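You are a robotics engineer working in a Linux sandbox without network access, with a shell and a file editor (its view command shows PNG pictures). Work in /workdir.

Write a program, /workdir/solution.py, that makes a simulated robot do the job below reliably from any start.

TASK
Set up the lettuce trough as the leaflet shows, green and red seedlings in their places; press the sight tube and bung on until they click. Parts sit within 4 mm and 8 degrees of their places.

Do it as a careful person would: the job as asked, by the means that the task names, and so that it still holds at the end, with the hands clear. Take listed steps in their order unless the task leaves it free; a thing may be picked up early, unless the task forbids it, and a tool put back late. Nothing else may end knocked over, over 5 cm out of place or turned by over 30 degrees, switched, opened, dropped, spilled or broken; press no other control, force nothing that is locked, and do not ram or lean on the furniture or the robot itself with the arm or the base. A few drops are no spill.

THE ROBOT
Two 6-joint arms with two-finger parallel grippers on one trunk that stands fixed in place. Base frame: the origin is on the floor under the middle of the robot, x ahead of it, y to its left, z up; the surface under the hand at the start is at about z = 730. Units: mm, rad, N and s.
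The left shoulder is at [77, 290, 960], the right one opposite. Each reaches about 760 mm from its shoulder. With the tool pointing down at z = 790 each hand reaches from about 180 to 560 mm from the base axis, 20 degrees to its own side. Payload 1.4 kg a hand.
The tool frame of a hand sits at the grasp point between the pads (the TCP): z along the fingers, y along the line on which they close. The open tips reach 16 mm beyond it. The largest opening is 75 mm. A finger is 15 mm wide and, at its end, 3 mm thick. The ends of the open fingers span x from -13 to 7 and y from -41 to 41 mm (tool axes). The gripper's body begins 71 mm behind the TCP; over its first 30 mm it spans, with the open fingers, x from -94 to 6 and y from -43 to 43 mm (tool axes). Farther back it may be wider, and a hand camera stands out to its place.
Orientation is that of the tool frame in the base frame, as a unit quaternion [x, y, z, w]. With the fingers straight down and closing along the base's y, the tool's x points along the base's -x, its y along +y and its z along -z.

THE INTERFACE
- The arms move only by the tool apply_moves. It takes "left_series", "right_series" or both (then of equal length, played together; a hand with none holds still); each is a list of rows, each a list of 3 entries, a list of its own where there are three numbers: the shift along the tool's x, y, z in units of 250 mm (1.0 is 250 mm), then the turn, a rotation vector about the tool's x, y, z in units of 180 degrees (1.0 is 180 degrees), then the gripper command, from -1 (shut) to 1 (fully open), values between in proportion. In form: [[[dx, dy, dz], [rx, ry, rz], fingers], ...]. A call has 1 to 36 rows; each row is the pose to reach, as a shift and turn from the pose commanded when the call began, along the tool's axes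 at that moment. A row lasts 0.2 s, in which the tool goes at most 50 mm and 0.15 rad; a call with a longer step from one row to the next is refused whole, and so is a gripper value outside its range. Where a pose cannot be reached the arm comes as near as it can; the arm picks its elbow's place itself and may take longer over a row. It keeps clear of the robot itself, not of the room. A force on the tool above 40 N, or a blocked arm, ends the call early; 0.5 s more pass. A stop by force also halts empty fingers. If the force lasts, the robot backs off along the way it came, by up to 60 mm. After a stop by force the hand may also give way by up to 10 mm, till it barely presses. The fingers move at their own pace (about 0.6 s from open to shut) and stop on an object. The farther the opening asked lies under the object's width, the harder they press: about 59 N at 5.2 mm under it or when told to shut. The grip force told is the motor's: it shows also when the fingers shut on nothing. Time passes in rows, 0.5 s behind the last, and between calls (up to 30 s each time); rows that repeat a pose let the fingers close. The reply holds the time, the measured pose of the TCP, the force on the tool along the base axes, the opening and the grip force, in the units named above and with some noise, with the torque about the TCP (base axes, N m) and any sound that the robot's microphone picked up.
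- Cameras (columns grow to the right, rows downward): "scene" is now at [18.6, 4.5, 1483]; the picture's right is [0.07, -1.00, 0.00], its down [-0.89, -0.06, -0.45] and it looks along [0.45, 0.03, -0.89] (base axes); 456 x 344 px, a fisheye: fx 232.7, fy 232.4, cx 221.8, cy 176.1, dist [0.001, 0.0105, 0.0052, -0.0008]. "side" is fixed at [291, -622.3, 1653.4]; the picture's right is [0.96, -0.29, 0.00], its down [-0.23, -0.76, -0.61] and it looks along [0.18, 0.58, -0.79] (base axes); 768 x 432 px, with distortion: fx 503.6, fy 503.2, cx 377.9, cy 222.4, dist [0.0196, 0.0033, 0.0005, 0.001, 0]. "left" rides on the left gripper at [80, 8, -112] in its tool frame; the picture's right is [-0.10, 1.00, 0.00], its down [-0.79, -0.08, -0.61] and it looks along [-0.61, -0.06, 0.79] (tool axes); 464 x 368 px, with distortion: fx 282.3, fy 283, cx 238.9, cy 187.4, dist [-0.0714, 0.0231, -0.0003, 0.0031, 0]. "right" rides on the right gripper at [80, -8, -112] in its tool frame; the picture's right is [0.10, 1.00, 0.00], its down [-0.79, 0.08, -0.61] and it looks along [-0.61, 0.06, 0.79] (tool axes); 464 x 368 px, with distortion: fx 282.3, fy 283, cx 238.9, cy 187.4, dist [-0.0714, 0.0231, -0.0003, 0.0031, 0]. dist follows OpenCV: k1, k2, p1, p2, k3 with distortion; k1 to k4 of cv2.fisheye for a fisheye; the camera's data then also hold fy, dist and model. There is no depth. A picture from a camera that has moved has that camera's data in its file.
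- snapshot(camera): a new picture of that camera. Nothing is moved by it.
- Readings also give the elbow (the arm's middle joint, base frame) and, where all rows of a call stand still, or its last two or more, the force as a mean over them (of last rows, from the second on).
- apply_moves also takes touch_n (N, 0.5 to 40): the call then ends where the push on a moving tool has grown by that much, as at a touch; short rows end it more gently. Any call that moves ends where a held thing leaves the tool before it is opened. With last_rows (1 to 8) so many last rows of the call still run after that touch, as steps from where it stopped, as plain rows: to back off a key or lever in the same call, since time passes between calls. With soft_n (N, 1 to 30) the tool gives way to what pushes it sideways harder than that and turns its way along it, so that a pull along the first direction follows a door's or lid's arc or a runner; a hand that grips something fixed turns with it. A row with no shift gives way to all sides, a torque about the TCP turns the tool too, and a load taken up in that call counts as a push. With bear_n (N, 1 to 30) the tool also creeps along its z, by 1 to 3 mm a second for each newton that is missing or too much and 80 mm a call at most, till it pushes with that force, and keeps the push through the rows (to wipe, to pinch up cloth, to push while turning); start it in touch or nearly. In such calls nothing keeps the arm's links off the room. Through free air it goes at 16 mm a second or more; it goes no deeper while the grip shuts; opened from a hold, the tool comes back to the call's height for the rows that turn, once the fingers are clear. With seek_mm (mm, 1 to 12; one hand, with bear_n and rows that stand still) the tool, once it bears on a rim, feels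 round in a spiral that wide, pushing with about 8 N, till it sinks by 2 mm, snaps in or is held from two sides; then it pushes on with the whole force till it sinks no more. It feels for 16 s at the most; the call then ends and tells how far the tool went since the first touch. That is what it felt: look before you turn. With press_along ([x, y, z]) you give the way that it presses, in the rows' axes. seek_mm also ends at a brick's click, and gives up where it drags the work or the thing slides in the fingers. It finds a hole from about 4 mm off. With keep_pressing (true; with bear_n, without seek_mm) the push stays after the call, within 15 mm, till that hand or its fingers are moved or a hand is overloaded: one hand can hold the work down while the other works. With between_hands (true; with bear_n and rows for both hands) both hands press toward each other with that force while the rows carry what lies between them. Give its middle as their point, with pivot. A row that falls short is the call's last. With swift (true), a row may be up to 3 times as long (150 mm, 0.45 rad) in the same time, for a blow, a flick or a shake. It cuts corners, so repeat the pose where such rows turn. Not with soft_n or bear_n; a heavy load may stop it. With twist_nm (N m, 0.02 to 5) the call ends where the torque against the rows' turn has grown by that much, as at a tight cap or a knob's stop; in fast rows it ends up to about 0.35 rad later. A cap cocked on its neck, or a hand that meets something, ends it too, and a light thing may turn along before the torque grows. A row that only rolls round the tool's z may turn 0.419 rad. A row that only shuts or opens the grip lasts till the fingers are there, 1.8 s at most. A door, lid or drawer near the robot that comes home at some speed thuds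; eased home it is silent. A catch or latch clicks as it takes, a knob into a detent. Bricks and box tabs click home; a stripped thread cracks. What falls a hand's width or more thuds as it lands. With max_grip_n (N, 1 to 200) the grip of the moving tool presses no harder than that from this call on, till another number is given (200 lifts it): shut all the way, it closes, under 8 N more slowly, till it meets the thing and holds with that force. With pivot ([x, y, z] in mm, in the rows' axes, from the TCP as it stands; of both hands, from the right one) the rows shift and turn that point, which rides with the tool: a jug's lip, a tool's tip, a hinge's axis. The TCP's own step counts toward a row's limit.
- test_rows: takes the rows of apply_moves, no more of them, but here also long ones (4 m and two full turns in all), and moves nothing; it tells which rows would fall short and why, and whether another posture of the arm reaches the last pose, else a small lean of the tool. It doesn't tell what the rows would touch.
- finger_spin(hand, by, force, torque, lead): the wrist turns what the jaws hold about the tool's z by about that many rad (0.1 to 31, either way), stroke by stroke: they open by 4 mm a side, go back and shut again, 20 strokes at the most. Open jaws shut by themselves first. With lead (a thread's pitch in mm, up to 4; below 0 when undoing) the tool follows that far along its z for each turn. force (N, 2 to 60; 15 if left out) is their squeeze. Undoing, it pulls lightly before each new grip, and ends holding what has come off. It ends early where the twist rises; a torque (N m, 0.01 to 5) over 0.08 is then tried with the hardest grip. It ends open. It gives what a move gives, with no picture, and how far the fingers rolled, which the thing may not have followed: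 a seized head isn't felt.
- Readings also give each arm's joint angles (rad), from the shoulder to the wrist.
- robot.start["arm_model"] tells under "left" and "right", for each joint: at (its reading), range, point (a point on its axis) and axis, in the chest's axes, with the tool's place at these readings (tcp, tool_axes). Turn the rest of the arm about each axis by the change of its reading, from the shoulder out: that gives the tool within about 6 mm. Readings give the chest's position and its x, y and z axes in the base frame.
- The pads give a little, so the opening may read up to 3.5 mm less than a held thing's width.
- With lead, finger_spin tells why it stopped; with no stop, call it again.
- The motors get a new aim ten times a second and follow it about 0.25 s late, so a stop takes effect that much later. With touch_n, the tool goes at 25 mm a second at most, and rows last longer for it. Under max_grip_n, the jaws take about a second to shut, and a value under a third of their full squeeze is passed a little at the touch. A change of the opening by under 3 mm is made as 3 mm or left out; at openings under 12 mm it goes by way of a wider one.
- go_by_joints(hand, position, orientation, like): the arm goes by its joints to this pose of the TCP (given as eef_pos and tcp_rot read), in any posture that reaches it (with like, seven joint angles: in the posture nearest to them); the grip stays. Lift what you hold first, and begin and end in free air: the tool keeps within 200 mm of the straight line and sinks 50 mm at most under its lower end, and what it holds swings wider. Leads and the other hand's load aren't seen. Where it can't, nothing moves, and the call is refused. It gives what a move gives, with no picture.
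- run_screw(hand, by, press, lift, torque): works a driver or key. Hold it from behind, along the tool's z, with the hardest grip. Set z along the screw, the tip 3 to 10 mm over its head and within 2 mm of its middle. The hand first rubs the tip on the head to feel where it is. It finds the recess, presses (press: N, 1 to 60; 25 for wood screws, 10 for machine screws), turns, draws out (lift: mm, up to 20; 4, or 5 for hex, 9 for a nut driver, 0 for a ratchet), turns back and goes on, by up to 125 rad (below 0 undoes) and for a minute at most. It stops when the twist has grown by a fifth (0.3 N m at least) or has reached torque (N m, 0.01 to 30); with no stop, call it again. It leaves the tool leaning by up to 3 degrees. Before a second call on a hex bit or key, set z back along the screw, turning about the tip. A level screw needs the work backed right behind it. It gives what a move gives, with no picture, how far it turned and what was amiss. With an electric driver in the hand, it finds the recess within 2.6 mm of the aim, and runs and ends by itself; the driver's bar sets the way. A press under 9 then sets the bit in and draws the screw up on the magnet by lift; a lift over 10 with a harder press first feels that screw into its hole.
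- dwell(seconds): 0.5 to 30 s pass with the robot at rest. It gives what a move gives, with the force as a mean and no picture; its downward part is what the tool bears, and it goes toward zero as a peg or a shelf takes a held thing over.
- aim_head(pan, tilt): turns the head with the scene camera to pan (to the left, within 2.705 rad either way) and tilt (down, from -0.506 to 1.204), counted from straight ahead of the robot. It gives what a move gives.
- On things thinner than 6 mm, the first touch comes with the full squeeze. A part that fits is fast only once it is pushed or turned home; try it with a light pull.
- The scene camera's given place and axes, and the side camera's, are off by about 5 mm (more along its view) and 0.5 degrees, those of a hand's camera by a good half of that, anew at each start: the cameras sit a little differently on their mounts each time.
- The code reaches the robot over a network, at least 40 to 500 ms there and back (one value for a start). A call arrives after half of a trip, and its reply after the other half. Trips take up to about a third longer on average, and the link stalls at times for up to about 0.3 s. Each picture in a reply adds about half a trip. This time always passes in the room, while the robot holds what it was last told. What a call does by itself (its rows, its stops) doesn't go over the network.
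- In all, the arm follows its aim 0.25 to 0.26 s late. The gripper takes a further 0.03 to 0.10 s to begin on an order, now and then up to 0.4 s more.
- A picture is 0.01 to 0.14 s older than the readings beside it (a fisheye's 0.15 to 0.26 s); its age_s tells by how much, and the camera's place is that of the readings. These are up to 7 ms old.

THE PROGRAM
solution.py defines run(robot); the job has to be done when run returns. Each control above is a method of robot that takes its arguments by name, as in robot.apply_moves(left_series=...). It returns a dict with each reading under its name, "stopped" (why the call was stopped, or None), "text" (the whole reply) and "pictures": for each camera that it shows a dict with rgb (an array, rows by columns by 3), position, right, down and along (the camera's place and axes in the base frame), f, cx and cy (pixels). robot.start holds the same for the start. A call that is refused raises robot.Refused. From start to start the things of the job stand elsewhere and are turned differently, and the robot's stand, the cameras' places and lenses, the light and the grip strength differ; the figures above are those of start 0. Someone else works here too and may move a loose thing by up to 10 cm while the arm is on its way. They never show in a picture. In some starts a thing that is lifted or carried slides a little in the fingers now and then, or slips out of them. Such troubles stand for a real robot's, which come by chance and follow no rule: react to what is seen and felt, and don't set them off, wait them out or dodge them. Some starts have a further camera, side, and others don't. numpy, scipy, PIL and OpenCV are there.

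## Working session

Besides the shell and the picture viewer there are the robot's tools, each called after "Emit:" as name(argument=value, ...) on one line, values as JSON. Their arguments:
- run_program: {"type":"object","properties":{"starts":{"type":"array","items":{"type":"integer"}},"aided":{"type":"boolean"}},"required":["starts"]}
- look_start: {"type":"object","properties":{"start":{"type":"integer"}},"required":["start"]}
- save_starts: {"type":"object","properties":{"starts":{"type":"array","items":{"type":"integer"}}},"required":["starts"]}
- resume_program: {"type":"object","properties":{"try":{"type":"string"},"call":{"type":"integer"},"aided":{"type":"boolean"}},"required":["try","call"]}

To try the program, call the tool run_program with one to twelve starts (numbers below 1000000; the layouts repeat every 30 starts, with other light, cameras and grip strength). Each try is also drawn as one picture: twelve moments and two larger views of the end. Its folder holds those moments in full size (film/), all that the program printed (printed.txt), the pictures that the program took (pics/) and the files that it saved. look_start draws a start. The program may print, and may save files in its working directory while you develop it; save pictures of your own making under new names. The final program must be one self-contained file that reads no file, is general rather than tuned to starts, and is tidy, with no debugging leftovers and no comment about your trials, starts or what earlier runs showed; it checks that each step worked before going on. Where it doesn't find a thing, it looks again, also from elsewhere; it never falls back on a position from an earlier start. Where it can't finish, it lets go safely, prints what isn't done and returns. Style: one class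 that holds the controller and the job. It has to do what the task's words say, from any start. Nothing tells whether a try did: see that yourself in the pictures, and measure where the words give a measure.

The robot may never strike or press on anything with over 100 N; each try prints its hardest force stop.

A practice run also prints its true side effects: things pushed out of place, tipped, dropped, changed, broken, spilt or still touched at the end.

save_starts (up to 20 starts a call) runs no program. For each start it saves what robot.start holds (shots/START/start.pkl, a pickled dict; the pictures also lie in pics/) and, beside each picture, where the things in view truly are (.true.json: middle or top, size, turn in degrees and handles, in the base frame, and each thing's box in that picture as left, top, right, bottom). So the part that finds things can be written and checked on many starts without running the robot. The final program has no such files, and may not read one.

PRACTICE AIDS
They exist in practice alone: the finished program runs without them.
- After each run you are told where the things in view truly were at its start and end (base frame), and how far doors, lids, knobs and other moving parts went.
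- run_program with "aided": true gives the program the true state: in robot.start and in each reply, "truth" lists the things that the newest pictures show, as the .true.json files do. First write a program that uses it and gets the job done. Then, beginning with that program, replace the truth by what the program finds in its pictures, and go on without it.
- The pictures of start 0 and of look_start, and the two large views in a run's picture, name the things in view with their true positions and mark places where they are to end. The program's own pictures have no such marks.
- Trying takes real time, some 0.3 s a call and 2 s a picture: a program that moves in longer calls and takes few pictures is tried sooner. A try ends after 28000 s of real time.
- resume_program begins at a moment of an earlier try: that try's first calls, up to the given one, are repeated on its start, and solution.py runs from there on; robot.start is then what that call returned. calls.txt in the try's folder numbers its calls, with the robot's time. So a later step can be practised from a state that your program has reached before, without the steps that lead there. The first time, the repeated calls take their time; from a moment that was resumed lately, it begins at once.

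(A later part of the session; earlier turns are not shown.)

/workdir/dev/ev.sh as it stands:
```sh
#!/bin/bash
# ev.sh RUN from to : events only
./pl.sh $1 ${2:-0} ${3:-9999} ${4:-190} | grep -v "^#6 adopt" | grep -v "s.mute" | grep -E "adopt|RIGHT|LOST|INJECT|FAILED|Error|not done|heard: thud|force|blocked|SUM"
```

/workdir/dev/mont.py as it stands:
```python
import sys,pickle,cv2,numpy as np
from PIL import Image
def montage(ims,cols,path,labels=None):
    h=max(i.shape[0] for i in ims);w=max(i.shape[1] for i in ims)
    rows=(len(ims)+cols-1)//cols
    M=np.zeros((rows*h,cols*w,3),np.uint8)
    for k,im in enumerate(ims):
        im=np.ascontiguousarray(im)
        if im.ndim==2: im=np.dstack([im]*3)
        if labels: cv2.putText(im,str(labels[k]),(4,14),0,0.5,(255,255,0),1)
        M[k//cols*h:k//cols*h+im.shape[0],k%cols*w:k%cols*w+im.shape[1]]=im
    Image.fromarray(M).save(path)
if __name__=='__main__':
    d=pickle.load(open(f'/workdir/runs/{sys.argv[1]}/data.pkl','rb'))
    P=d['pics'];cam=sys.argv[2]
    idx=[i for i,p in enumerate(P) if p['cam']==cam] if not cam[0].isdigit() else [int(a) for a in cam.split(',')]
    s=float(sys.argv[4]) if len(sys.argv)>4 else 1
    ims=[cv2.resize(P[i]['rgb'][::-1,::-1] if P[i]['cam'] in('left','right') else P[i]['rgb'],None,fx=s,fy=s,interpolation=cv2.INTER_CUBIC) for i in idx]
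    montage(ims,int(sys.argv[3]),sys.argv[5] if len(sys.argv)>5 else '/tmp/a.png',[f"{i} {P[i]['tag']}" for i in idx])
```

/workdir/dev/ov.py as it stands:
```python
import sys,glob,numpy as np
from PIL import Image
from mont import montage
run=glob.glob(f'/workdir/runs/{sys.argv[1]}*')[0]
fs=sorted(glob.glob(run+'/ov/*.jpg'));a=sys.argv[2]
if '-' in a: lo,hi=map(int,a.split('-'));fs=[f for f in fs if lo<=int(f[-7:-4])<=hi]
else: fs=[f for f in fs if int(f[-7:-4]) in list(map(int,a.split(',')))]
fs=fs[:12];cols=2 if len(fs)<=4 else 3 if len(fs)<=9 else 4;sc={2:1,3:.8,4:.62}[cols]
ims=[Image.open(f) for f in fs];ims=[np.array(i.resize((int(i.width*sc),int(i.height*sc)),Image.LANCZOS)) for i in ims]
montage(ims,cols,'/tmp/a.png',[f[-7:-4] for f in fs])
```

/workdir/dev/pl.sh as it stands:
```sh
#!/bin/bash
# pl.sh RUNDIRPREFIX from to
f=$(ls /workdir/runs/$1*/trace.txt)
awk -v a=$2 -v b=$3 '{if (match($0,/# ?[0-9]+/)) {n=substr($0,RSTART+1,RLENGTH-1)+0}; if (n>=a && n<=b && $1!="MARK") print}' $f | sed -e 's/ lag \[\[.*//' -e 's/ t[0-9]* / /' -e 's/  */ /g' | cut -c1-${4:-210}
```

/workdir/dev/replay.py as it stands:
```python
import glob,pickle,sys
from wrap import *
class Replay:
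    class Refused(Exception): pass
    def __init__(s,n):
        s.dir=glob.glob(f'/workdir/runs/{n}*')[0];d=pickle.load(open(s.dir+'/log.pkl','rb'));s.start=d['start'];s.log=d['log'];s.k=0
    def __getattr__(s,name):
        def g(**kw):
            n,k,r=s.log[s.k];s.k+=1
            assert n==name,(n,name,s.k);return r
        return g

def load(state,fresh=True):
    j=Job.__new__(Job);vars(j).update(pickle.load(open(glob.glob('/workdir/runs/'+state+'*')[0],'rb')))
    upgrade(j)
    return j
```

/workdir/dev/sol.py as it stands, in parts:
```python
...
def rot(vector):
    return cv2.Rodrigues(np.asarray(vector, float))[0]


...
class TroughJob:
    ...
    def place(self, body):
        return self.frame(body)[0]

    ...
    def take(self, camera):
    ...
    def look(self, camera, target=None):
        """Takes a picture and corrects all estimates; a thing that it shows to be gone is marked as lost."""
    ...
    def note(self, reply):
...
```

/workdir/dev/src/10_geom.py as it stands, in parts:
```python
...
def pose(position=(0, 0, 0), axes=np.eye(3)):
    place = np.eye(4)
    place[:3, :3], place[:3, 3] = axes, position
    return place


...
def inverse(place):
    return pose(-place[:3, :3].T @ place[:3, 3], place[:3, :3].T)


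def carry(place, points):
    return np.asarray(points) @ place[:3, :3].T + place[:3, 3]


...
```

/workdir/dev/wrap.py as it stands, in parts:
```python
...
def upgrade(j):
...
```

Emit:
run_program(starts=[1,2,3,9,10,11], aided=true)

```text
start 1: the program ran to its end; ended at 149 s after 46 calls; force stops 0; side effects: none; picture: runs/056_start1/film.png
truly, at the start (base frame, mm): lettuce trough middle [478.0, 32.0, 773.0], turned -90.0 degrees; level float middle [634.0, -204.0, 783.0], turned -90.0 degrees; trough lid middle [652.0, 31.0, 755.0], turned -90.0 degrees; net cup middle [456.0, 267.0, 761.0], turned -90.0 degrees; green lettuce seedling middle [453.0, -278.0, 777.0], turned -90.0 degrees; net cup middle [456.0, 342.0, 761.0], turned -90.0 degrees; red lettuce seedling middle [454.0, -203.0, 777.0], turned -40.0 degrees; net cup middle [456.0, 417.0, 761.0], turned -90.0 degrees; green lettuce seedling middle [533.0, -279.0, 777.0], turned 10.0 degrees; net cup middle [536.0, 266.0, 761.0], turned -90.0 degrees; red lettuce seedling middle [453.0, -353.0, 777.0], turned 60.0 degrees; net cup middle [536.0, 341.0, 761.0], turned -90.0 degrees; green lettuce seedling middle [533.0, -354.0, 777.0], turned 110.0 degrees; net cup middle [536.0, 416.0, 761.0], turned -90.0 degrees; red lettuce seedling middle [534.0, -204.0, 777.0], turned 160.0 degrees; sight tube middle [633.0, -279.0, 762.0], turned -90.0 degrees
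truly, at the end (base frame, mm): lettuce trough middle [478.0, 32.0, 773.0], turned -90.0 degrees; level float middle [632.0, -203.0, 783.0], turned -90.0 degrees; trough lid middle [652.0, 31.0, 755.0], turned -90.0 degrees; net cup middle [456.0, 267.0, 761.0], turned -90.0 degrees; green lettuce seedling middle [453.0, -278.0, 777.0], turned -90.0 degrees; net cup middle [456.0, 342.0, 761.0], turned -90.0 degrees; red lettuce seedling middle [454.0, -203.0, 777.0], turned -40.0 degrees; net cup middle [456.0, 417.0, 761.0], turned -90.0 degrees; green lettuce seedling middle [533.0, -279.0, 777.0], turned 10.0 degrees; net cup middle [536.0, 266.0, 761.0], turned -90.0 degrees; red lettuce seedling middle [453.0, -353.0, 777.0], turned 60.0 degrees; net cup middle [536.0, 341.0, 761.0], turned -90.0 degrees; green lettuce seedling middle [533.0, -354.0, 777.0], turned 110.0 degrees; net cup middle [536.0, 416.0, 761.0], turned -90.0 degrees; red lettuce seedling middle [534.0, -204.0, 777.0], turned 160.0 degrees; sight tube middle [665.0, -291.0, 751.0], turned -113.0 degrees
#32 t88 SUM [('sight tube', [665.0, -291.0, 751.0], 90)]
 #45 t148 SUM [('level float', [632.0, -203.0, 783.0], 0)]
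 SUM lid 184.4/0 float1 138.6/0 cup6 317.7/0 red3 415.1/0 green3 345.8/0 tube1 205.9/90
 real 307 sim 148 calls 46

start 2: the program ran to its end; ended at 232 s after 73 calls; force stops 0; side effects: none; picture: runs/056_start2/film.png
truly, at the start (base frame, mm): lettuce trough middle [480.0, 43.0, 773.0], turned -90.0 degrees; level float middle [638.0, -192.0, 783.0], turned -90.0 degrees; trough lid middle [654.0, 43.0, 755.0], turned -90.0 degrees; net cup middle [456.0, 277.0, 761.0], turned -90.0 degrees; green lettuce seedling middle [458.0, -268.0, 777.0], turned -90.0 degrees; net cup middle [456.0, 352.0, 761.0], turned -90.0 degrees; red lettuce seedling middle [458.0, -193.0, 777.0], turned -40.0 degrees; net cup middle [456.0, 427.0, 761.0], turned -90.0 degrees; green lettuce seedling middle [538.0, -267.0, 777.0], turned 10.0 degrees; net cup middle [536.0, 278.0, 761.0], turned -90.0 degrees; red lettuce seedling middle [459.0, -343.0, 777.0], turned 60.0 degrees; net cup middle [536.0, 353.0, 761.0], turned -90.0 degrees; green lettuce seedling middle [539.0, -342.0, 777.0], turned 110.0 degrees; net cup middle [536.0, 428.0, 761.0], turned -90.0 degrees; red lettuce seedling middle [538.0, -192.0, 777.0], turned 160.0 degrees; sight tube middle [638.0, -267.0, 762.0], turned -90.0 degrees
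truly, at the end (base frame, mm): lettuce trough middle [480.0, 43.0, 773.0], turned -90.0 degrees; level float middle [638.0, -192.0, 783.0], turned -90.0 degrees; trough lid middle [654.0, 43.0, 755.0], turned -90.0 degrees; net cup middle [456.0, 277.0, 761.0], turned -90.0 degrees; green lettuce seedling middle [458.0, -268.0, 777.0], turned -90.0 degrees; net cup middle [456.0, 352.0, 761.0], turned -90.0 degrees; red lettuce seedling middle [458.0, -193.0, 777.0], turned -40.0 degrees; net cup middle [456.0, 427.0, 761.0], turned -90.0 degrees; green lettuce seedling middle [538.0, -267.0, 777.0], turned 10.0 degrees; net cup middle [536.0, 278.0, 761.0], turned -90.0 degrees; red lettuce seedling middle [459.0, -343.0, 777.0], turned 60.0 degrees; net cup middle [536.0, 353.0, 761.0], turned -90.0 degrees; green lettuce seedling middle [539.0, -342.0, 777.0], turned 110.0 degrees; net cup middle [536.0, 428.0, 761.0], turned -90.0 degrees; red lettuce seedling middle [538.0, -192.0, 777.0], turned 160.0 degrees; sight tube middle [335.0, -249.0, 742.0], turned 11.0 degrees
    raise RuntimeError(f"the {arm.side} hand can't reach {place[:3, 3].round()}")
 RuntimeError: the right hand can't reach [ 349. -238.  782.]
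 SUM lid 184.4/0 float1 138.0/0 cup6 317.0/0 red3 414.4/0 green3 345.0/0 tube1 391.2/90
 real 249 sim 231 calls 73

start 3: the program ran to its end; ended at 138 s after 42 calls; force stops 0; side effects: none; picture: runs/056_start3/film.png
truly, at the start (base frame, mm): lettuce trough middle [488.0, 30.0, 773.0], turned -90.0 degrees; level float middle [645.0, -205.0, 783.0], turned -90.0 degrees; trough lid middle [662.0, 30.0, 755.0], turned -90.0 degrees; net cup middle [465.0, 265.0, 761.0], turned -90.0 degrees; green lettuce seedling middle [465.0, -280.0, 777.0], turned -90.0 degrees; net cup middle [465.0, 340.0, 761.0], turned -90.0 degrees; red lettuce seedling middle [465.0, -205.0, 777.0], turned -40.0 degrees; net cup middle [465.0, 415.0, 761.0], turned -90.0 degrees; green lettuce seedling middle [545.0, -280.0, 777.0], turned 10.0 degrees; net cup middle [545.0, 265.0, 761.0], turned -90.0 degrees; red lettuce seedling middle [465.0, -355.0, 777.0], turned 60.0 degrees; net cup middle [545.0, 340.0, 761.0], turned -90.0 degrees; green lettuce seedling middle [545.0, -355.0, 777.0], turned 110.0 degrees; net cup middle [545.0, 415.0, 761.0], turned -90.0 degrees; red lettuce seedling middle [545.0, -205.0, 777.0], turned 160.0 degrees; sight tube middle [645.0, -280.0, 762.0], turned -90.0 degrees
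truly, at the end (base frame, mm): lettuce trough middle [488.0, 30.0, 773.0], turned -90.0 degrees; level float middle [644.0, -209.0, 783.0], turned -77.0 degrees; trough lid middle [662.0, 30.0, 755.0], turned -90.0 degrees; net cup middle [465.0, 265.0, 761.0], turned -90.0 degrees; green lettuce seedling middle [465.0, -280.0, 777.0], turned -90.0 degrees; net cup middle [465.0, 340.0, 761.0], turned -90.0 degrees; red lettuce seedling middle [465.0, -205.0, 777.0], turned -40.0 degrees; net cup middle [465.0, 415.0, 761.0], turned -90.0 degrees; green lettuce seedling middle [545.0, -280.0, 777.0], turned 10.0 degrees; net cup middle [545.0, 265.0, 761.0], turned -90.0 degrees; red lettuce seedling middle [465.0, -355.0, 777.0], turned 60.0 degrees; net cup middle [545.0, 340.0, 761.0], turned -90.0 degrees; green lettuce seedling middle [545.0, -355.0, 777.0], turned 110.0 degrees; net cup middle [545.0, 415.0, 761.0], turned -90.0 degrees; red lettuce seedling middle [545.0, -205.0, 777.0], turned 160.0 degrees; sight tube middle [682.0, -264.0, 751.0], turned -66.0 degrees
#28 t77 SUM [('sight tube', [682.0, -264.0, 751.0], 90)]
 #41 t137 SUM [('level float', [644.0, -209.0, 783.0], 0)]
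 SUM lid 184.4/0 float1 142.1/0 cup6 317.4/0 red3 414.8/0 green3 345.4/0 tube1 177.7/90
 real 279 sim 137 calls 42

start 9: the program ran to its end; ended at 242 s after 74 calls; force stops 0; side effects: none; picture: runs/056_start9/film.png
truly, at the start (base frame, mm): lettuce trough middle [484.0, 30.0, 773.0], turned -90.0 degrees; level float middle [643.0, -204.0, 783.0], turned -90.0 degrees; trough lid middle [658.0, 31.0, 755.0], turned -90.0 degrees; net cup middle [459.0, 265.0, 761.0], turned -90.0 degrees; green lettuce seedling middle [463.0, -280.0, 777.0], turned -90.0 degrees; net cup middle [458.0, 340.0, 761.0], turned -90.0 degrees; red lettuce seedling middle [463.0, -205.0, 777.0], turned -40.0 degrees; net cup middle [458.0, 415.0, 761.0], turned -90.0 degrees; green lettuce seedling middle [543.0, -279.0, 777.0], turned 10.0 degrees; net cup middle [539.0, 265.0, 761.0], turned -90.0 degrees; red lettuce seedling middle [464.0, -355.0, 777.0], turned 60.0 degrees; net cup middle [538.0, 340.0, 761.0], turned -90.0 degrees; green lettuce seedling middle [544.0, -354.0, 777.0], turned 110.0 degrees; net cup middle [538.0, 415.0, 761.0], turned -90.0 degrees; red lettuce seedling middle [543.0, -204.0, 777.0], turned 160.0 degrees; sight tube middle [643.0, -279.0, 762.0], turned -90.0 degrees
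truly, at the end (base frame, mm): lettuce trough middle [484.0, 30.0, 773.0], turned -90.0 degrees; level float middle [340.0, -239.0, 774.0], turned 58.0 degrees; trough lid middle [658.0, 31.0, 755.0], turned -90.0 degrees; net cup middle [459.0, 265.0, 761.0], turned -90.0 degrees; green lettuce seedling middle [463.0, -280.0, 777.0], turned -90.0 degrees; net cup middle [458.0, 340.0, 761.0], turned -90.0 degrees; red lettuce seedling middle [463.0, -205.0, 777.0], turned -40.0 degrees; net cup middle [458.0, 415.0, 761.0], turned -90.0 degrees; green lettuce seedling middle [543.0, -279.0, 777.0], turned 10.0 degrees; net cup middle [539.0, 265.0, 761.0], turned -90.0 degrees; red lettuce seedling middle [464.0, -355.0, 777.0], turned 60.0 degrees; net cup middle [538.0, 340.0, 761.0], turned -90.0 degrees; green lettuce seedling middle [544.0, -354.0, 777.0], turned 110.0 degrees; net cup middle [538.0, 415.0, 761.0], turned -90.0 degrees; red lettuce seedling middle [543.0, -204.0, 777.0], turned 160.0 degrees; sight tube middle [654.0, -263.0, 751.0], turned -17.0 degrees
#32 t94 SUM [('sight tube', [655.0, -247.0, 751.0], 89)]
 #73 t240 SUM [('level float', [340.0, -239.0, 774.0], 0)]
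 SUM lid 184.4/0 float1 382.8/0 cup6 317.9/0 red3 413.9/0 green3 344.8/0 tube1 180.6/89
 real 384 sim 240 calls 74

start 10: the program ran to its end; ended at 157 s after 50 calls; force stops 0; side effects: none; picture: runs/056_start10/film.png
truly, at the start (base frame, mm): lettuce trough middle [473.0, 32.0, 773.0], turned -90.0 degrees; level float middle [631.0, -203.0, 783.0], turned -90.0 degrees; trough lid middle [647.0, 32.0, 755.0], turned -90.0 degrees; net cup middle [450.0, 267.0, 761.0], turned -90.0 degrees; green lettuce seedling middle [451.0, -278.0, 777.0], turned -90.0 degrees; net cup middle [450.0, 342.0, 761.0], turned -90.0 degrees; red lettuce seedling middle [451.0, -203.0, 777.0], turned -40.0 degrees; net cup middle [450.0, 417.0, 761.0], turned -90.0 degrees; green lettuce seedling middle [531.0, -278.0, 777.0], turned 10.0 degrees; net cup middle [530.0, 267.0, 761.0], turned -90.0 degrees; red lettuce seedling middle [451.0, -353.0, 777.0], turned 60.0 degrees; net cup middle [530.0, 342.0, 761.0], turned -90.0 degrees; green lettuce seedling middle [531.0, -353.0, 777.0], turned 110.0 degrees; net cup middle [530.0, 417.0, 761.0], turned -90.0 degrees; red lettuce seedling middle [531.0, -203.0, 777.0], turned 160.0 degrees; sight tube middle [631.0, -278.0, 762.0], turned -90.0 degrees
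truly, at the end (base frame, mm): lettuce trough middle [473.0, 32.0, 773.0], turned -90.0 degrees; level float middle [632.0, -204.0, 783.0], turned -89.0 degrees; trough lid middle [647.0, 32.0, 755.0], turned -90.0 degrees; net cup middle [450.0, 267.0, 761.0], turned -90.0 degrees; green lettuce seedling middle [451.0, -278.0, 777.0], turned -90.0 degrees; net cup middle [450.0, 342.0, 761.0], turned -90.0 degrees; red lettuce seedling middle [451.0, -203.0, 777.0], turned -40.0 degrees; net cup middle [450.0, 417.0, 761.0], turned -90.0 degrees; green lettuce seedling middle [531.0, -278.0, 777.0], turned 10.0 degrees; net cup middle [530.0, 267.0, 761.0], turned -90.0 degrees; red lettuce seedling middle [451.0, -353.0, 777.0], turned 60.0 degrees; net cup middle [530.0, 342.0, 761.0], turned -90.0 degrees; green lettuce seedling middle [531.0, -353.0, 777.0], turned 110.0 degrees; net cup middle [530.0, 417.0, 761.0], turned -90.0 degrees; red lettuce seedling middle [531.0, -203.0, 777.0], turned 160.0 degrees; sight tube middle [643.0, -310.0, 751.0], turned -156.0 degrees
#36 t97 SUM [('sight tube', [643.0, -310.0, 751.0], 90)]
 #49 t156 SUM [('level float', [632.0, -204.0, 783.0], 0)]
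 SUM lid 184.4/0 float1 138.6/0 cup6 317.4/0 red3 414.2/0 green3 345.2/0 tube1 227.6/90
 real 330 sim 156 calls 50

start 11: the program ran to its end; ended at 245 s after 88 calls; force stops 0; side effects: none; picture: runs/056_start11/film.png
truly, at the start (base frame, mm): lettuce trough middle [476.0, 36.0, 773.0], turned -92.0 degrees; level float middle [627.0, -204.0, 783.0], turned -92.0 degrees; trough lid middle [650.0, 31.0, 755.0], turned -92.0 degrees; net cup middle [460.0, 271.0, 761.0], turned -92.0 degrees; green lettuce seedling middle [445.0, -274.0, 777.0], turned -92.0 degrees; net cup middle [462.0, 346.0, 761.0], turned -92.0 degrees; red lettuce seedling middle [447.0, -199.0, 777.0], turned -42.0 degrees; net cup middle [464.0, 421.0, 761.0], turned -92.0 degrees; green lettuce seedling middle [525.0, -276.0, 777.0], turned 8.0 degrees; net cup middle [540.0, 269.0, 761.0], turned -92.0 degrees; red lettuce seedling middle [443.0, -349.0, 777.0], turned 58.0 degrees; net cup middle [542.0, 344.0, 761.0], turned -92.0 degrees; green lettuce seedling middle [523.0, -351.0, 777.0], turned 108.0 degrees; net cup middle [544.0, 419.0, 761.0], turned -92.0 degrees; red lettuce seedling middle [527.0, -201.0, 777.0], turned 158.0 degrees; sight tube middle [625.0, -279.0, 762.0], turned -92.0 degrees
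truly, at the end (base frame, mm): lettuce trough middle [476.0, 36.0, 773.0], turned -92.0 degrees; level float middle [321.0, -229.0, 774.0], turned -90.0 degrees; trough lid middle [650.0, 31.0, 755.0], turned -92.0 degrees; net cup middle [460.0, 271.0, 761.0], turned -92.0 degrees; green lettuce seedling middle [445.0, -274.0, 777.0], turned -92.0 degrees; net cup middle [462.0, 346.0, 761.0], turned -92.0 degrees; red lettuce seedling middle [447.0, -199.0, 777.0], turned -42.0 degrees; net cup middle [464.0, 421.0, 761.0], turned -92.0 degrees; green lettuce seedling middle [525.0, -276.0, 777.0], turned 8.0 degrees; net cup middle [540.0, 269.0, 761.0], turned -92.0 degrees; red lettuce seedling middle [443.0, -349.0, 777.0], turned 58.0 degrees; net cup middle [542.0, 344.0, 761.0], turned -92.0 degrees; green lettuce seedling middle [523.0, -351.0, 777.0], turned 108.0 degrees; net cup middle [544.0, 419.0, 761.0], turned -92.0 degrees; red lettuce seedling middle [527.0, -201.0, 777.0], turned 158.0 degrees; sight tube middle [657.0, -268.0, 751.0], turned -69.0 degrees
#36 t99 SUM [('sight tube', [657.0, -268.0, 751.0], 90)]
 #87 t244 SUM [('level float', [321.0, -229.0, 774.0], 0)]
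 SUM lid 184.5/0 float1 384.9/0 cup6 317.1/0 red3 414.5/0 green3 345.9/0 tube1 182.3/90
 real 404 sim 244 calls 88
```

```bash
cd /workdir/dev; for s in 1 3 9 10 11 2; do echo == $s; ./ev.sh 056_start$s 20 999 190 | grep -v "SUM\|adopt float.*lean 0" | head -16; done
```

```text
== 1
#26 INJECT knock tube -16
#30 adopt tube [ 657.2 -274.8 748.2] lean 90 head -30 False
#30 adopt tube [ 657. -275.4 748.3] lean 90 head -22 True ev 28 0.71 votes 0.00 0.00 TRUE tilt 90 err [12.9 7.2 -2.6]
#30 RIGHT tube [ 657. -275.4 748.3] head -22 None took 2.2
#30 FAILED no plan
#39 INJECT knock float -19
#23 adopt tube [ 644.5 -267.3 732.3] lean 0 head -0 True ev 31 0.93 votes 0.00 0.00 TRUE tilt 0 err [13.5 10.7 -7.2]
#30 INJECT knock tube -104
#34 adopt tube [ 647.1 -279.3 744.2] lean 91 head -64 True ev 25 1.00 votes 0.00 0.00 TRUE tilt 90 err [14. 10.4 -7.1]
#34 RIGHT tube [ 647.1 -279.3 744.2] head -64 None took 0.5
#34 FAILED no plan
#43 INJECT knock float 20
#23 adopt tube [ 635.5 -275.6 732.5] lean 0 head -0 True ev 31 0.90 votes 0.00 0.00 TRUE tilt 0 err [10.5 3.4 -7. ]
#30 INJECT knock tube 13
#34 adopt tube [ 645.5 -272.3 744.3] lean 90 head 20 True ev 28 0.79 votes 0.00 0.00 TRUE tilt 90 err [ 9.6 3.3 -6.7]
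#34 RIGHT tube [ 645.5 -272.3 744.3] head 20 None took 0.6
== 3
#22 INJECT knock tube 25
#26 adopt tube [ 679.1 -265.1 741.8] lean 90 head 25 True ev 28 0.86 votes 0.00 0.00 TRUE tilt 90 err [17.6 8.3 -9.2]
#26 RIGHT tube [ 679.1 -265.1 741.8] head 25 None took 2.0
#26 FAILED no plan
#35 INJECT knock float 5
== 9
#26 INJECT knock tube 51
#30 adopt tube [ 645.2 -263.7 747.8] lean 90 head 68 True ev 25 1.00 votes 0.00 0.00 TRUE tilt 89 err [-1.3 4.2 -3.3]
#30 RIGHT tube [ 645.2 -263.7 747.8] head 68 None took 0.3
#30 FAILED no plan
#39 INJECT knock float -33
#43 adopt float [ 644.1 -195.8 744.8] lean 41 head -54 True ev 37 1.00 votes 0.00 0.00 TRUE tilt 40 err [-1.9 3.8 -2. ]
#43 RIGHT float [ 644.1 -195.8 744.8] head -54 span 6 pick [ 661.4 -224.1 797.2] yaw -31 tilt 44 put [ 332.4 -189.9 750. ] yaw 119 tilt -3 lean 90 head 103 took 6.5
#56 RIGHT float [ 343.6 -250.1 740.4] head 103 span 6 pick [ 328.1 -182.9 750.5] yaw 103 tilt 0 put [ 327.6 -182.9 751.6] yaw 103 tilt 0 lean 90 head 103 took 1.7
#58 RIGHT float [ 360.5 -244.4 741.1] head 120 span 6 pick [ 323.8 -179.8 750. ] yaw 120 tilt -32 put [ 332.4 -241.4 803.4] yaw 43 tilt 58 lean 0 head 43 took 0.0
== 10
#23 adopt tube [ 644.5 -267.3 732.3] lean 0 head -0 True ev 31 0.93 votes 0.00 0.00 TRUE tilt 0 err [13.5 10.7 -7.2]
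#30 INJECT knock tube -104
#34 adopt tube [ 647.1 -279.3 744.2] lean 91 head -64 True ev 25 1.00 votes 0.00 0.00 TRUE tilt 90 err [14. 10.4 -7.1]
#34 RIGHT tube [ 647.1 -279.3 744.2] head -64 None took 0.5
#34 FAILED no plan
#43 INJECT knock float 20
== 11
#23 adopt tube [ 635.5 -275.6 732.5] lean 0 head -0 True ev 31 0.90 votes 0.00 0.00 TRUE tilt 0 err [10.5 3.4 -7. ]
#30 INJECT knock tube 13
#34 adopt tube [ 645.5 -272.3 744.3] lean 90 head 20 True ev 28 0.79 votes 0.00 0.00 TRUE tilt 90 err [ 9.6 3.3 -6.7]
#34 RIGHT tube [ 645.5 -272.3 744.3] head 20 None took 0.6
#34 FAILED no plan
#43 INJECT knock float 34
#47 adopt float [ 647.6 -188. 745.2] lean 90 head 45 True ev 39 1.00 votes 0.00 0.00 TRUE tilt 90 err [ 9.9 4.9 -7. ]
#47 RIGHT float [ 647.6 -188. 745.2] head 45 span 6 pick [ 691.4 -144.8 751.5] yaw 45 tilt 48 put [ 323.1 -182.6 742.5] yaw 105 tilt 48 lean 90 head 105 took 3.3
#61 RIGHT float [ 338.8 -242.1 735.8] head 105 span 6 pick [ 321.2 -175.4 745.9] yaw 105 tilt -0 put [ 321.1 -175.6 747.2] yaw 105 tilt -0 lean 90 head 105 took 1.7
#73 RIGHT float [ 338.7 -242.3 737.1] head 105 span 6 pick [ 319.7 -170.4 745.7] yaw 105 tilt -32 put [ 328.7 -233.1 798.7] yaw 45 tilt 58 lean 0 head 45 took 0.0
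== 2
#47 adopt tube [ 657. -273.9 735.6] lean 0 head -0 True ev 29 0.93 votes 0.00 0.00 TRUE tilt 0 err [19. -6.9 -3.9]
#54 INJECT knock tube -126
#58 adopt tube [ 643.2 -330.6 747.5] lean 90 head 77 True ev 25 0.92 votes 0.00 0.00 TRUE tilt 90 err [18.2 -7.7 -3.5]
#58 RIGHT tube [ 643.2 -330.6 747.5] head 77 span 45 pick [ 643.3 -307.6 756.1] yaw -13 tilt 30 put [ 354.7 -254.5 747.7] yaw 13 tilt 30 lean 90 head 103 took 10.7
#70 RIGHT tube [ 364.5 -275.3 739.1] head 103 span 25 pick [ 356.7 -240.3 746.3] yaw -77 tilt 44 put [ 353.1 -240.8 765.1] yaw -107 tilt -46 lean 0 head 73 took 0.3
 if not j.stand_up(thing): j.say('FAILED no plan');break
 raise RuntimeError(f"the {arm.side} hand can't reach {place[:3, 3].round()}")
RuntimeError: the right hand can't reach [ 349. -238. 782.]
```

```bash
cd /workdir/dev; cp bak/solution_v2.py ../solution.py; ./pl.sh 056_start2 58 99 200 | grep -v "^ *File\|\^\^\|~~" | cut -c1-200; grep -A14 Traceback ../runs/056_start2/trace.txt | grep File; python3 - <<'E'
import pickle,glob,numpy as np
d=pickle.load(open('/workdir/runs/056_start2/log.pkl','rb'))
print(np.array(d['start']['arm_model']['right']['range'])[[0,1,3,4,5,6]].T)
for n in (68,70,71,72): print(n,d['log'][n-1][0],d['log'][n-1][2].get('right_joint angles'))
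E
./pl.sh 056_start2 7 47 150 | grep -v "look\|travel" | head -30
```

```text
#58 look right jump [-0.3 -0.2 -0. ] 0.1 fing63:1.00 fing67:1.00 
#58 sweep tube 13 0.2s 0.83(642,-330 h75 p89) 0.65(651,-286 h-105 p89) 0.60(642,-330 h75 p89) 0.37(653,-285 h-90 p89) 0.32(646,-330 h90 p89)
#58 adopt tube [ 643.2 -330.6 747.5] lean 90 head 77 True ev 25 0.92 votes 0.00 0.00 TRUE tilt 90 err [18.2 -7.7 -3.5]
#58 RIGHT tube [ 643.2 -330.6 747.5] head 77 span 45 pick [ 643.3 -307.6 756.1] yaw -13 tilt 30 put [ 354.7 -254.5 747.7] yaw 13 tilt 30 lean 90 head 103 took 10.7
#59 travel right [ 643.3 -307.6 796.1] off [-0.3 0.3 -0.2] w 68.8
#60 look right jump [1.1 0.1 0.3] 0.1 floa30:0.76 | tube true [ 150. -344. 12.] tilt 90 err [-1.4 -0.9 -0.4] lean 89.7
#61 settle right off [-0.8 -0.4 -0.8] ang 0.1
#62 look right jump [1.3 0. 1.3] 0.2 tube50:0.68 seed38:0.79 | tube true [ 150. -344. 12.] tilt 90 err [-1.5 -0.8 -0.3] lean 89.3
#63 fingers (0, 45) w 45.9 f 40.3
#64 slide right off [-0. 0.4 -2.7] F [1.2, 0.4, -0.1] w 45.9
#65 look right jump [ 0.2 -0.7 0.4] 0.1 floa16:0.75 tube39:0.69 | tube true [ 150. -344. 40.] tilt 90 err [-0.8 -1.2 -0.9] lean 89.3
#66 travel right [ 354.7 -254.5 777.7] off [-2.6 1.6 -4.1] w 45.9
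#67 look right jump [-2.7 0.7 -0.7] 0.5 lid11:0.63 tube39:0.66 floa14:0.71 | tube true [-145. -289. 25.] tilt 90 err [-1.5 1. -0.1] lean 89.5
#68 settle right off [-7.3 0.7 0.6] ang 1.5
#69 fingers (58, 45) w 57.7 f 0.0
#70 slide right off [ 1.6 -0.1 3.8] F [-0.8, 0.2, 1.1] w 57.7
#70 RIGHT tube [ 364.5 -275.3 739.1] head 103 span 25 pick [ 356.7 -240.3 746.3] yaw -77 tilt 44 put [ 353.1 -240.8 765.1] yaw -107 tilt -46 lean 0 head 73 took 0.3
#71 travel right [ 356.7 -240.3 786.3] off [ 0.4 -1.5 -2.9] w 50.7
#72 look right jump [ 2. -1.4 -0.8] 0.4 mat42:0.70 | tube true [-145. -292. 3.] tilt 90 err [-3.5 5.5 0.2] lean 88.7
Traceback (most recent call last):
RuntimeError: the right hand can't reach [ 349. -238. 782.]
SUM lid 184.4/0 float1 138.0/0 cup6 317.0/0 red3 414.4/0 green3 345.0/0 tube1 391.2/90
  File "/workdir/dev/wrap.py", line 145, in launch
  File "solution.py", line 24, in script
  File "/workdir/dev/sol.py", line 1444, in stand_up
  File "/workdir/dev/wrap.py", line 82, in fetch
  File "/workdir/dev/sol.py", line 1286, in fetch
[[-2.58309 -1.53589  0.03491 -1.53589  0.03491 -2.05949]
 [ 3.01942  2.05949  3.05433  1.53589  3.10669  2.05949]]
68 apply_moves [0.183, 0.3, 0.0, 2.658, -0.298, 1.573, -0.005]
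70 apply_moves [0.182, 0.087, 0.0, 2.623, -0.065, 1.571, -0.007]
71 apply_moves [0.517, 0.511, 0.0, 2.115, 0.803, 2.323, 1.986]
72 snapshot None
#17 sweep float 93 0.7s 0.44(677,-197 h0 p0) 0.38(659,-199 h0 p0) 0.29(607,-101 h0 p0) 0.20(623,-67 h0 p0) 0.16(725,-103 h0 p0)
#17 sweep float 3 0.0s 0.19(678,-197 h0 p0) 0.16(659,-198 h0 p0) 0.02(614,-107 h0 p0)
#19 sweep float 1 0.0s 0.04(682,-200 h0 p0)
#22 sweep float 93 0.7s 0.33(627,179 h0 p0) 0.31(713,179 h0 p0) 0.23(713,37 h0 p0) 0.22(781,127 h0 p0) 0.22(673,179 h0 p0)
#22 sweep float 3 0.0s 0.06(634,178 h0 p0)
#25 sweep float 129 1.1s 0.29(611,-101 h0 p0) 0.26(575,-247 h0 p0) 0.26(665,-87 h0 p0) 0.25(703,-101 h0 p0) 0.16(591,-421 h0 p0)
#25 sweep float 4 0.1s 0.04(664,-89 h0 p0) 0.04(706,-106 h0 p0) 0.03(607,-107 h0 p0)
#28 sweep float 129 2.9s 0.27(699,501 h0 p0) 0.25(613,181 h0 p0) 0.22(661,179 h0 p0) 0.21(345,451 h0 p0) 0.20(741,137 h0 p0)
#28 sweep float 2 0.0s 0.04(610,177 h0 p0)
#31 sweep float 111 0.9s 0.20(399,-271 h0 p0) 0.20(419,-545 h0 p0) 0.18(521,-179 h0 p0) 0.18(481,-341 h0 p0) 0.18(499,-379 h0 p0)
#31 sweep float 0 0.0s
#34 sweep float 113 0.7s 0.24(609,179 h0 p0) 0.19(461,237 h0 p0) 0.17(619,421 h0 p0) 0.16(459,321 h0 p0) 0.16(675,459 h0 p0)
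#34 sweep float 1 0.0s
#37 sweep float 138 1.4s 0.26(715,9 h0 p0) 0.26(743,17 h0 p0) 0.21(687,145 h0 p0) 0.19(701,-101 h0 p0) 0.19(701,-101 h0 p0)
#37 sweep float 2 0.0s 0.08(712,8 h0 p0) 0.07(742,17 h0 p0)
#40 sweep float 137 3.2s 0.50(659,-199 h0 p0) 0.50(661,-201 h0 p0) 0.38(639,-181 h0 p0) 0.38(677,-219 h0 p0) 0.24(701,175 h0 p0)
#40 sweep float 10 0.3s 0.25(659,-200 h0 p0) 0.24(659,-200 h0 p0) 0.16(647,-189 h0 p0) 0.16(669,-211 h0 p0) 0.06(629,-169 h0 p0)
#43 sweep float 3 0.1s 0.34(658,-199 h0 p0) 0.34(658,-199 h0 p0) 0.06(643,-193 h0 p0)
#43 adopt float [ 657.4 -198.8 735.5] lean 0 head -0 True ev 39 0.98 votes 0.00 0.00 TRUE tilt 0 err [19.4 -6.8 -3.5]
#45 sweep tube 93 1.7s 0.77(657,-273 h0 p0) 0.64(659,-273 h0 p0) 0.16(533,-395 h0 p0) 0.15(559,-483 h0 p0) 0.15(509,-433 h0 p0)
#45 sweep tube 2 0.0s 0.61(657,-274 h0 p0) 0.51(657,-274 h0 p0)
#47 sweep tube 2 0.1s 0.60(657,-274 h0 p0) 0.55(657,-274 h0 p0)
#47 adopt tube [ 657. -273.9 735.6] lean 0 head -0 True ev 29 0.93 votes 0.00 0.00 TRUE tilt 0 err [19. -6.9 -3.9]
```

```bash
cd /workdir/dev; ./pl.sh 056_start2 0 16 170 | grep -i "floa"; ./pl.sh 055_start2 0 16 170 | grep -i "floa"; python3 ov.py 056_start2 17,19,40,43; grep -h "adopt float.*lean 0" ../runs/05[1-6]*/trace.txt | awk '{print $1}' | sort | uniq -c | sort -k1nr | head
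```

```text
#6 adopt float [ 659. -197. 734.3] lean 0 head -0 True ev 16 0.81 votes 0.00 0.00 TRUE tilt 0 err [21. -5. -4.7]
#13 look right jump [20.2 -9.4 -9.1] 2.0 trou104:0.73 floa21:0.67 cup4:0.75 fing63:1.00 fing63:0.92 
     21 #6
     11 #19
      5 #43
      3 #31
      2 #63
      2 #75
      1 #18
      1 #21
      1 #25
      1 #39
```

View /tmp/a.png

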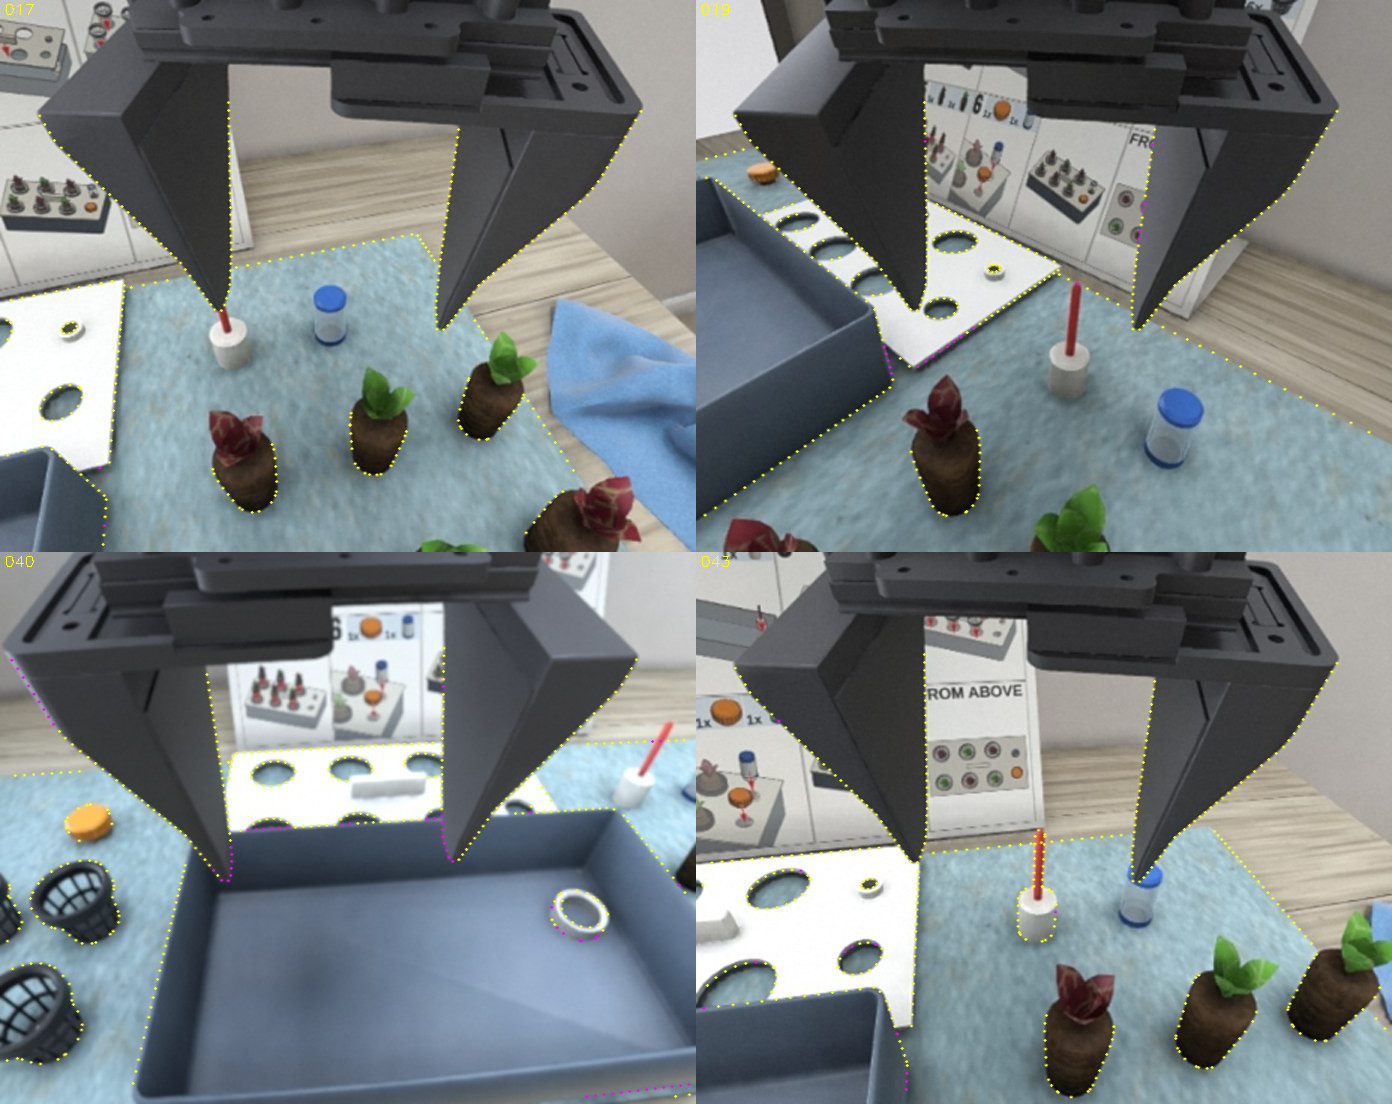

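```bash
cd /workdir/dev; cat bench.py; ls ../runs/*/log.pkl | sed -e 's/.*runs.//' -e 's/.log.pkl//' | awk -F_ '$1>=44' | tr '\n' ' '; ls ../runs/054_start1035 ../runs/054_start1035/pics | head -30; sed -n 1,60p ../runs/054_start1035/calls.txt | cut -c1-60 | awk '{printf "%s %s %s; ",$1,$2,$3}'
```

```text
"""offline: replay head survey + 4 calibration views; python3 bench.py prep | run 'patch code' [part/of]"""
import os,sys,copy
os.makedirs('/tmp/w',exist_ok=True);os.chdir('/tmp/w');sys.path.insert(0,'/workdir/dev')
from replay import *
import sol
class Stop(Exception): pass
def prep():
    seen=set()
    for d in sorted(glob.glob('/workdir/runs/04[89]*')+glob.glob('/workdir/runs/05*'),reverse=True):
        st=d.split('start')[1]
        if st in seen or not os.path.exists(d+'/log.pkl') or os.path.exists(f'/tmp/w/b{st}.pkl'): continue
        L=pickle.load(open(d+'/log.pkl','rb'))
        if L['log'][0][0]!='go_by_joints': continue
        seen.add(st);log=[];n=0
        for e in L['log']:
            log.append(e);n+=e[0]=='snapshot'
            if n==7: break
        if [e[1]['camera'] for e in log if e[0]=='snapshot']!=['left','right','scene','left','left','right','right']: print('skip',d);continue
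        r=Replay.__new__(Replay);r.start=L['start'];r.log=log;r.k=0
        j=TroughJob(r);j.wake()
        try: j.survey()
        except AssertionError: print('REAIM',st);continue
        j.robot=None
        pickle.dump((j,L['start'],log,r.k),open(f'/tmp/w/b{st}.pkl','wb'));print(st,flush=True)
def errors(j,T):
    A,B=[],[]
    for th in j.things:
        if th.kind in('cup','seedling','lid') and not th.lost:
            p=j.place(th)[:2,3];m=[t['centre'][:2] for t in T if th.kind in t['name'] ]
            A.append(p);B.append(m)
    tr=[t for t in T if t['name']=='lettuce trough'][0];sh=np.array(tr['centre'][:2])-j.place(j.trough)[:2,3]
    B=np.array([min(m,key=lambda q:np.linalg.norm(p+sh-q)) for p,m in zip(A,B)],float);A=np.array(A)
    a,b=A.mean(0),B.mean(0);H=(A-a).T@(B-b);ang=np.arctan2(H[0,1]-H[1,0],H[0,0]+H[1,1]);R=rot([0,0,ang])[:2,:2]
    return (j.place(j.trough)[:2,3]-a)@R.T+b-tr['centre'][:2],np.abs((A-a)@R.T+b-B).max()
def one(st,show=None):
    j,start,log,k=pickle.load(open(f'/tmp/w/b{st}.pkl','rb'));upgrade(j)
    T=[e[2] for e in log if e[0]=='snapshot'][2]['truth']
    out=[];first=set();ms=[]
    class R:
        def snapshot(s,camera): return head if camera=='scene' else cur
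    head=[e[2] for e in log if e[0]=='snapshot'][2];j.robot=R()
    for name,kw,r in log[k:]:
        if name=='apply_moves':
            old=[a.joints for a in (j.left,j.right)];j.note(r)
            for a,o in zip((j.left,j.right),old): a.way=np.where(abs(a.joints-o)>.01,np.sign(a.joints-o),a.way)
        elif name=='snapshot':
            arm=getattr(j,kw['camera']);cur=r
            if arm.side not in first: first.add(arm.side);j.spread[arm.joint_errors[0],arm.joint_errors[0]]+=.02**2
            v=j.look(arm.camera);t=[p.match for p in v.parts if p.body is j.trough]
            o=np.concatenate([p.matched for p in v.parts if p.body.kind not in('trough','finger','mat')]+[[0]]).mean()
            out.append('%.2f/%.2f'%(t[0] if t else np.nan,o)+'L'*j.trough.lost);j.trough.lost=j.lid.lost=False
            sv=j.state.copy(),j.spread.copy();j.spread*=1e-4;j.state[j.trough.slots[:2]]+=[7,-7*arm.sign];p=j.refine(v,[j.trough],j.state.copy())[1];j.state,j.spread=sv
            ms.append((t[0] if t else np.nan,o,p[0].match if p else np.nan))
            if show: Image.fromarray(overlay(j,v)).save(f'/tmp/w/{show}{len(out)}.jpg')
    e,rest=errors(j,T);return ms,e,rest,out
if __name__=='__main__':
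    if sys.argv[1]=='prep': prep()
    else:
        exec(sys.argv[2]);M=[];E=[];t=time.time()
        for f in sorted(glob.glob('/tmp/w/b*.pkl')):
            st=f[8:-4];ms,e,rest,out=one(st);M+=ms;E.append(e)
            if 'L' in ''.join(out) or min(m[1] for m in ms)<.75 or abs(e).max()>2.5: print(' ',st,*out,'err',e,'%.1f'%rest,flush=True)
        M=np.array(M);E=np.array(E);print('trough mean %.2f p10 %.2f min %.2f | null %.2f | others mean %.3f | err mean'%(np.nanmean(M[:,0]),np.nanpercentile(M[:,0],10),np.nanmin(M[:,0]),np.nanmean(M[:,2]),M[:,1].mean()),E.mean(0),'sd',E.std(0),'%ds'%(time.time()-t))
044_start11 045_start11 046_start11 047_start19 047_start20 047_start21 047_start22 047_start23 047_start24 048_start12 048_start20 048_start24 048_start25 048_start26 048_start27 049_start24 049_start28 049_start29 049_start30 049_start31 049_start32 050_start24 050_start28 050_start29 050_start30 050_start32 050_start33 051_start24 051_start28 051_start31 051_start33 052_start34 052_start35 052_start36 052_start37 052_start38 052_start39 052_start40 052_start41 052_start42 052_start43 052_start44 052_start45 053_start34 053_start36 053_start38 053_start45 055_start1 055_start2 055_start3 055_start4 055_start5 055_start6 055_start7 055_start8 056_start1 056_start10 056_start11 056_start2 056_start3 056_start9 ../runs/054_start1035:
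calls.txt
film
film.png
pics
printed.txt
solution.py

../runs/054_start1035/pics:
000_left.json
000_left.png
000_right.json
000_right.png
000_scene.json
000_scene.png
000_side.json
000_side.png
002_left.json
002_left.png
004_right.json
004_right.png
006_scene.json
006_scene.png
009_left.json
009_left.png
011_left.json
011_left.png
017_right.json
017_right.png
019_right.json
1 1.5 s; 2 1.7 s; 3 3.0 s; 4 3.1 s; 5 4.8 s; 6 4.9 s; 7 20.4 s; 8 20.6 s; 9 25.4 s; 10 25.6 s; 11 30.9 s; 12 36.0 s; 13 36.1 s; 14 40.7 s; 15 40.8 s; 16 45.1 s; 17 45.3 s; 18 51.3 s; 19 51.5 s; 20 54.6 s; 21 54.8 s; 22 60.5 s; 23 60.7 s; 24 65.3 s; 25 65.5 s; 26 68.6 s; 27 68.8 s; 28 70.7 s; 29 72.7 s; 30 72.8 s; 31 78.3 s; 32 78.5 s; 33 81.3 s; 34 81.5 s; 35 83.6 s; 36 83.7 s; 37 85.2 s; 38 87.2 s; 39 87.4 s; 40 91.0 s; 41 98.0 s; 42 98.2 s; 43 98.7 s; 44 101.5 s; 45 101.7 s; 46 102.2 s; 47 103.7 s; 48 106.0 s; 49 106.1 s; 50 106.6 s; 51 112.5 s; 52 112.7 s; 53 113.6 s; 54 116.3 s; 55 116.5 s; 56 117.2 s; 57 119.9 s; 58 120.0 s; 59 120.8 s; 60 123.5 s; 
```

```bash
cd /workdir/dev; rm -f /tmp/w/b*.pkl; OMP_NUM_THREADS=1 timeout 500 python3 bench.py prep | tr '\n' ' '; cat > t_score.py <<'E'
"""prep: store the filter state at the head view and each calibration view; run: scores of true parts"""
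from bench import *
def prep2():
    for f in sorted(glob.glob('/tmp/w/b*.pkl')):
        st=f[8:-4];j,start,log,k=pickle.load(open(f,'rb'));upgrade(j);first=set();out=[]
        head=[e[2] for e in log if e[0]=='snapshot'][2];T=head['truth']
        class R:
            def snapshot(s,camera): return head if camera=='scene' else cur
        def keep(v): r=j.robot;j.robot=None;out.append(pickle.dumps((j,v)));j.robot=r
        j.robot=R();keep(j.take(j.head))
        for name,kw,r in log[k:]:
            if name=='apply_moves':
                old=[a.joints for a in (j.left,j.right)];j.note(r)
                for a,o in zip((j.left,j.right),old): a.way=np.where(abs(a.joints-o)>.01,np.sign(a.joints-o),a.way)
            elif name=='snapshot':
                arm=getattr(j,kw['camera']);cur=r
                if arm.side not in first: first.add(arm.side);j.spread[arm.joint_errors[0],arm.joint_errors[0]]+=.02**2
                keep(j.look(arm.camera))
        pickle.dump((T,out),open(f'/tmp/w/v{st}.pkl','wb'))
def each():
    for f in sorted(glob.glob('/tmp/w/v*.pkl')):
        T,out=pickle.load(open(f,'rb'))
        for n,b in enumerate(out): j,v=pickle.loads(b);yield f[8:-4],n,j,v,T
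def spot(j,T,t):
    tr=[t for t in T if t['name']=='lettuce trough'][0];ref=pose(np.array(tr['centre'])-[0,0,34],rot([0,0,np.radians(tr['yaw']+90)]))
    p=carry(j.place(j.trough)@inverse(ref),t['centre']);return pose([p[0],p[1],j.place(j.table)[2,3]])
if __name__=='__main__': prep2()
E
OMP_NUM_THREADS=1 timeout 500 python3 t_score.py; ls /tmp/w/v* | wc -l
```

```text
9 3 2 11 10 1 8 7 6 5 4 45 38 36 34 44 43 42 skip /workdir/runs/052_start41 40 39 37 35 33 skip /workdir/runs/051_start31 28 24 32 30 29 27 26 25 20 12 34
```

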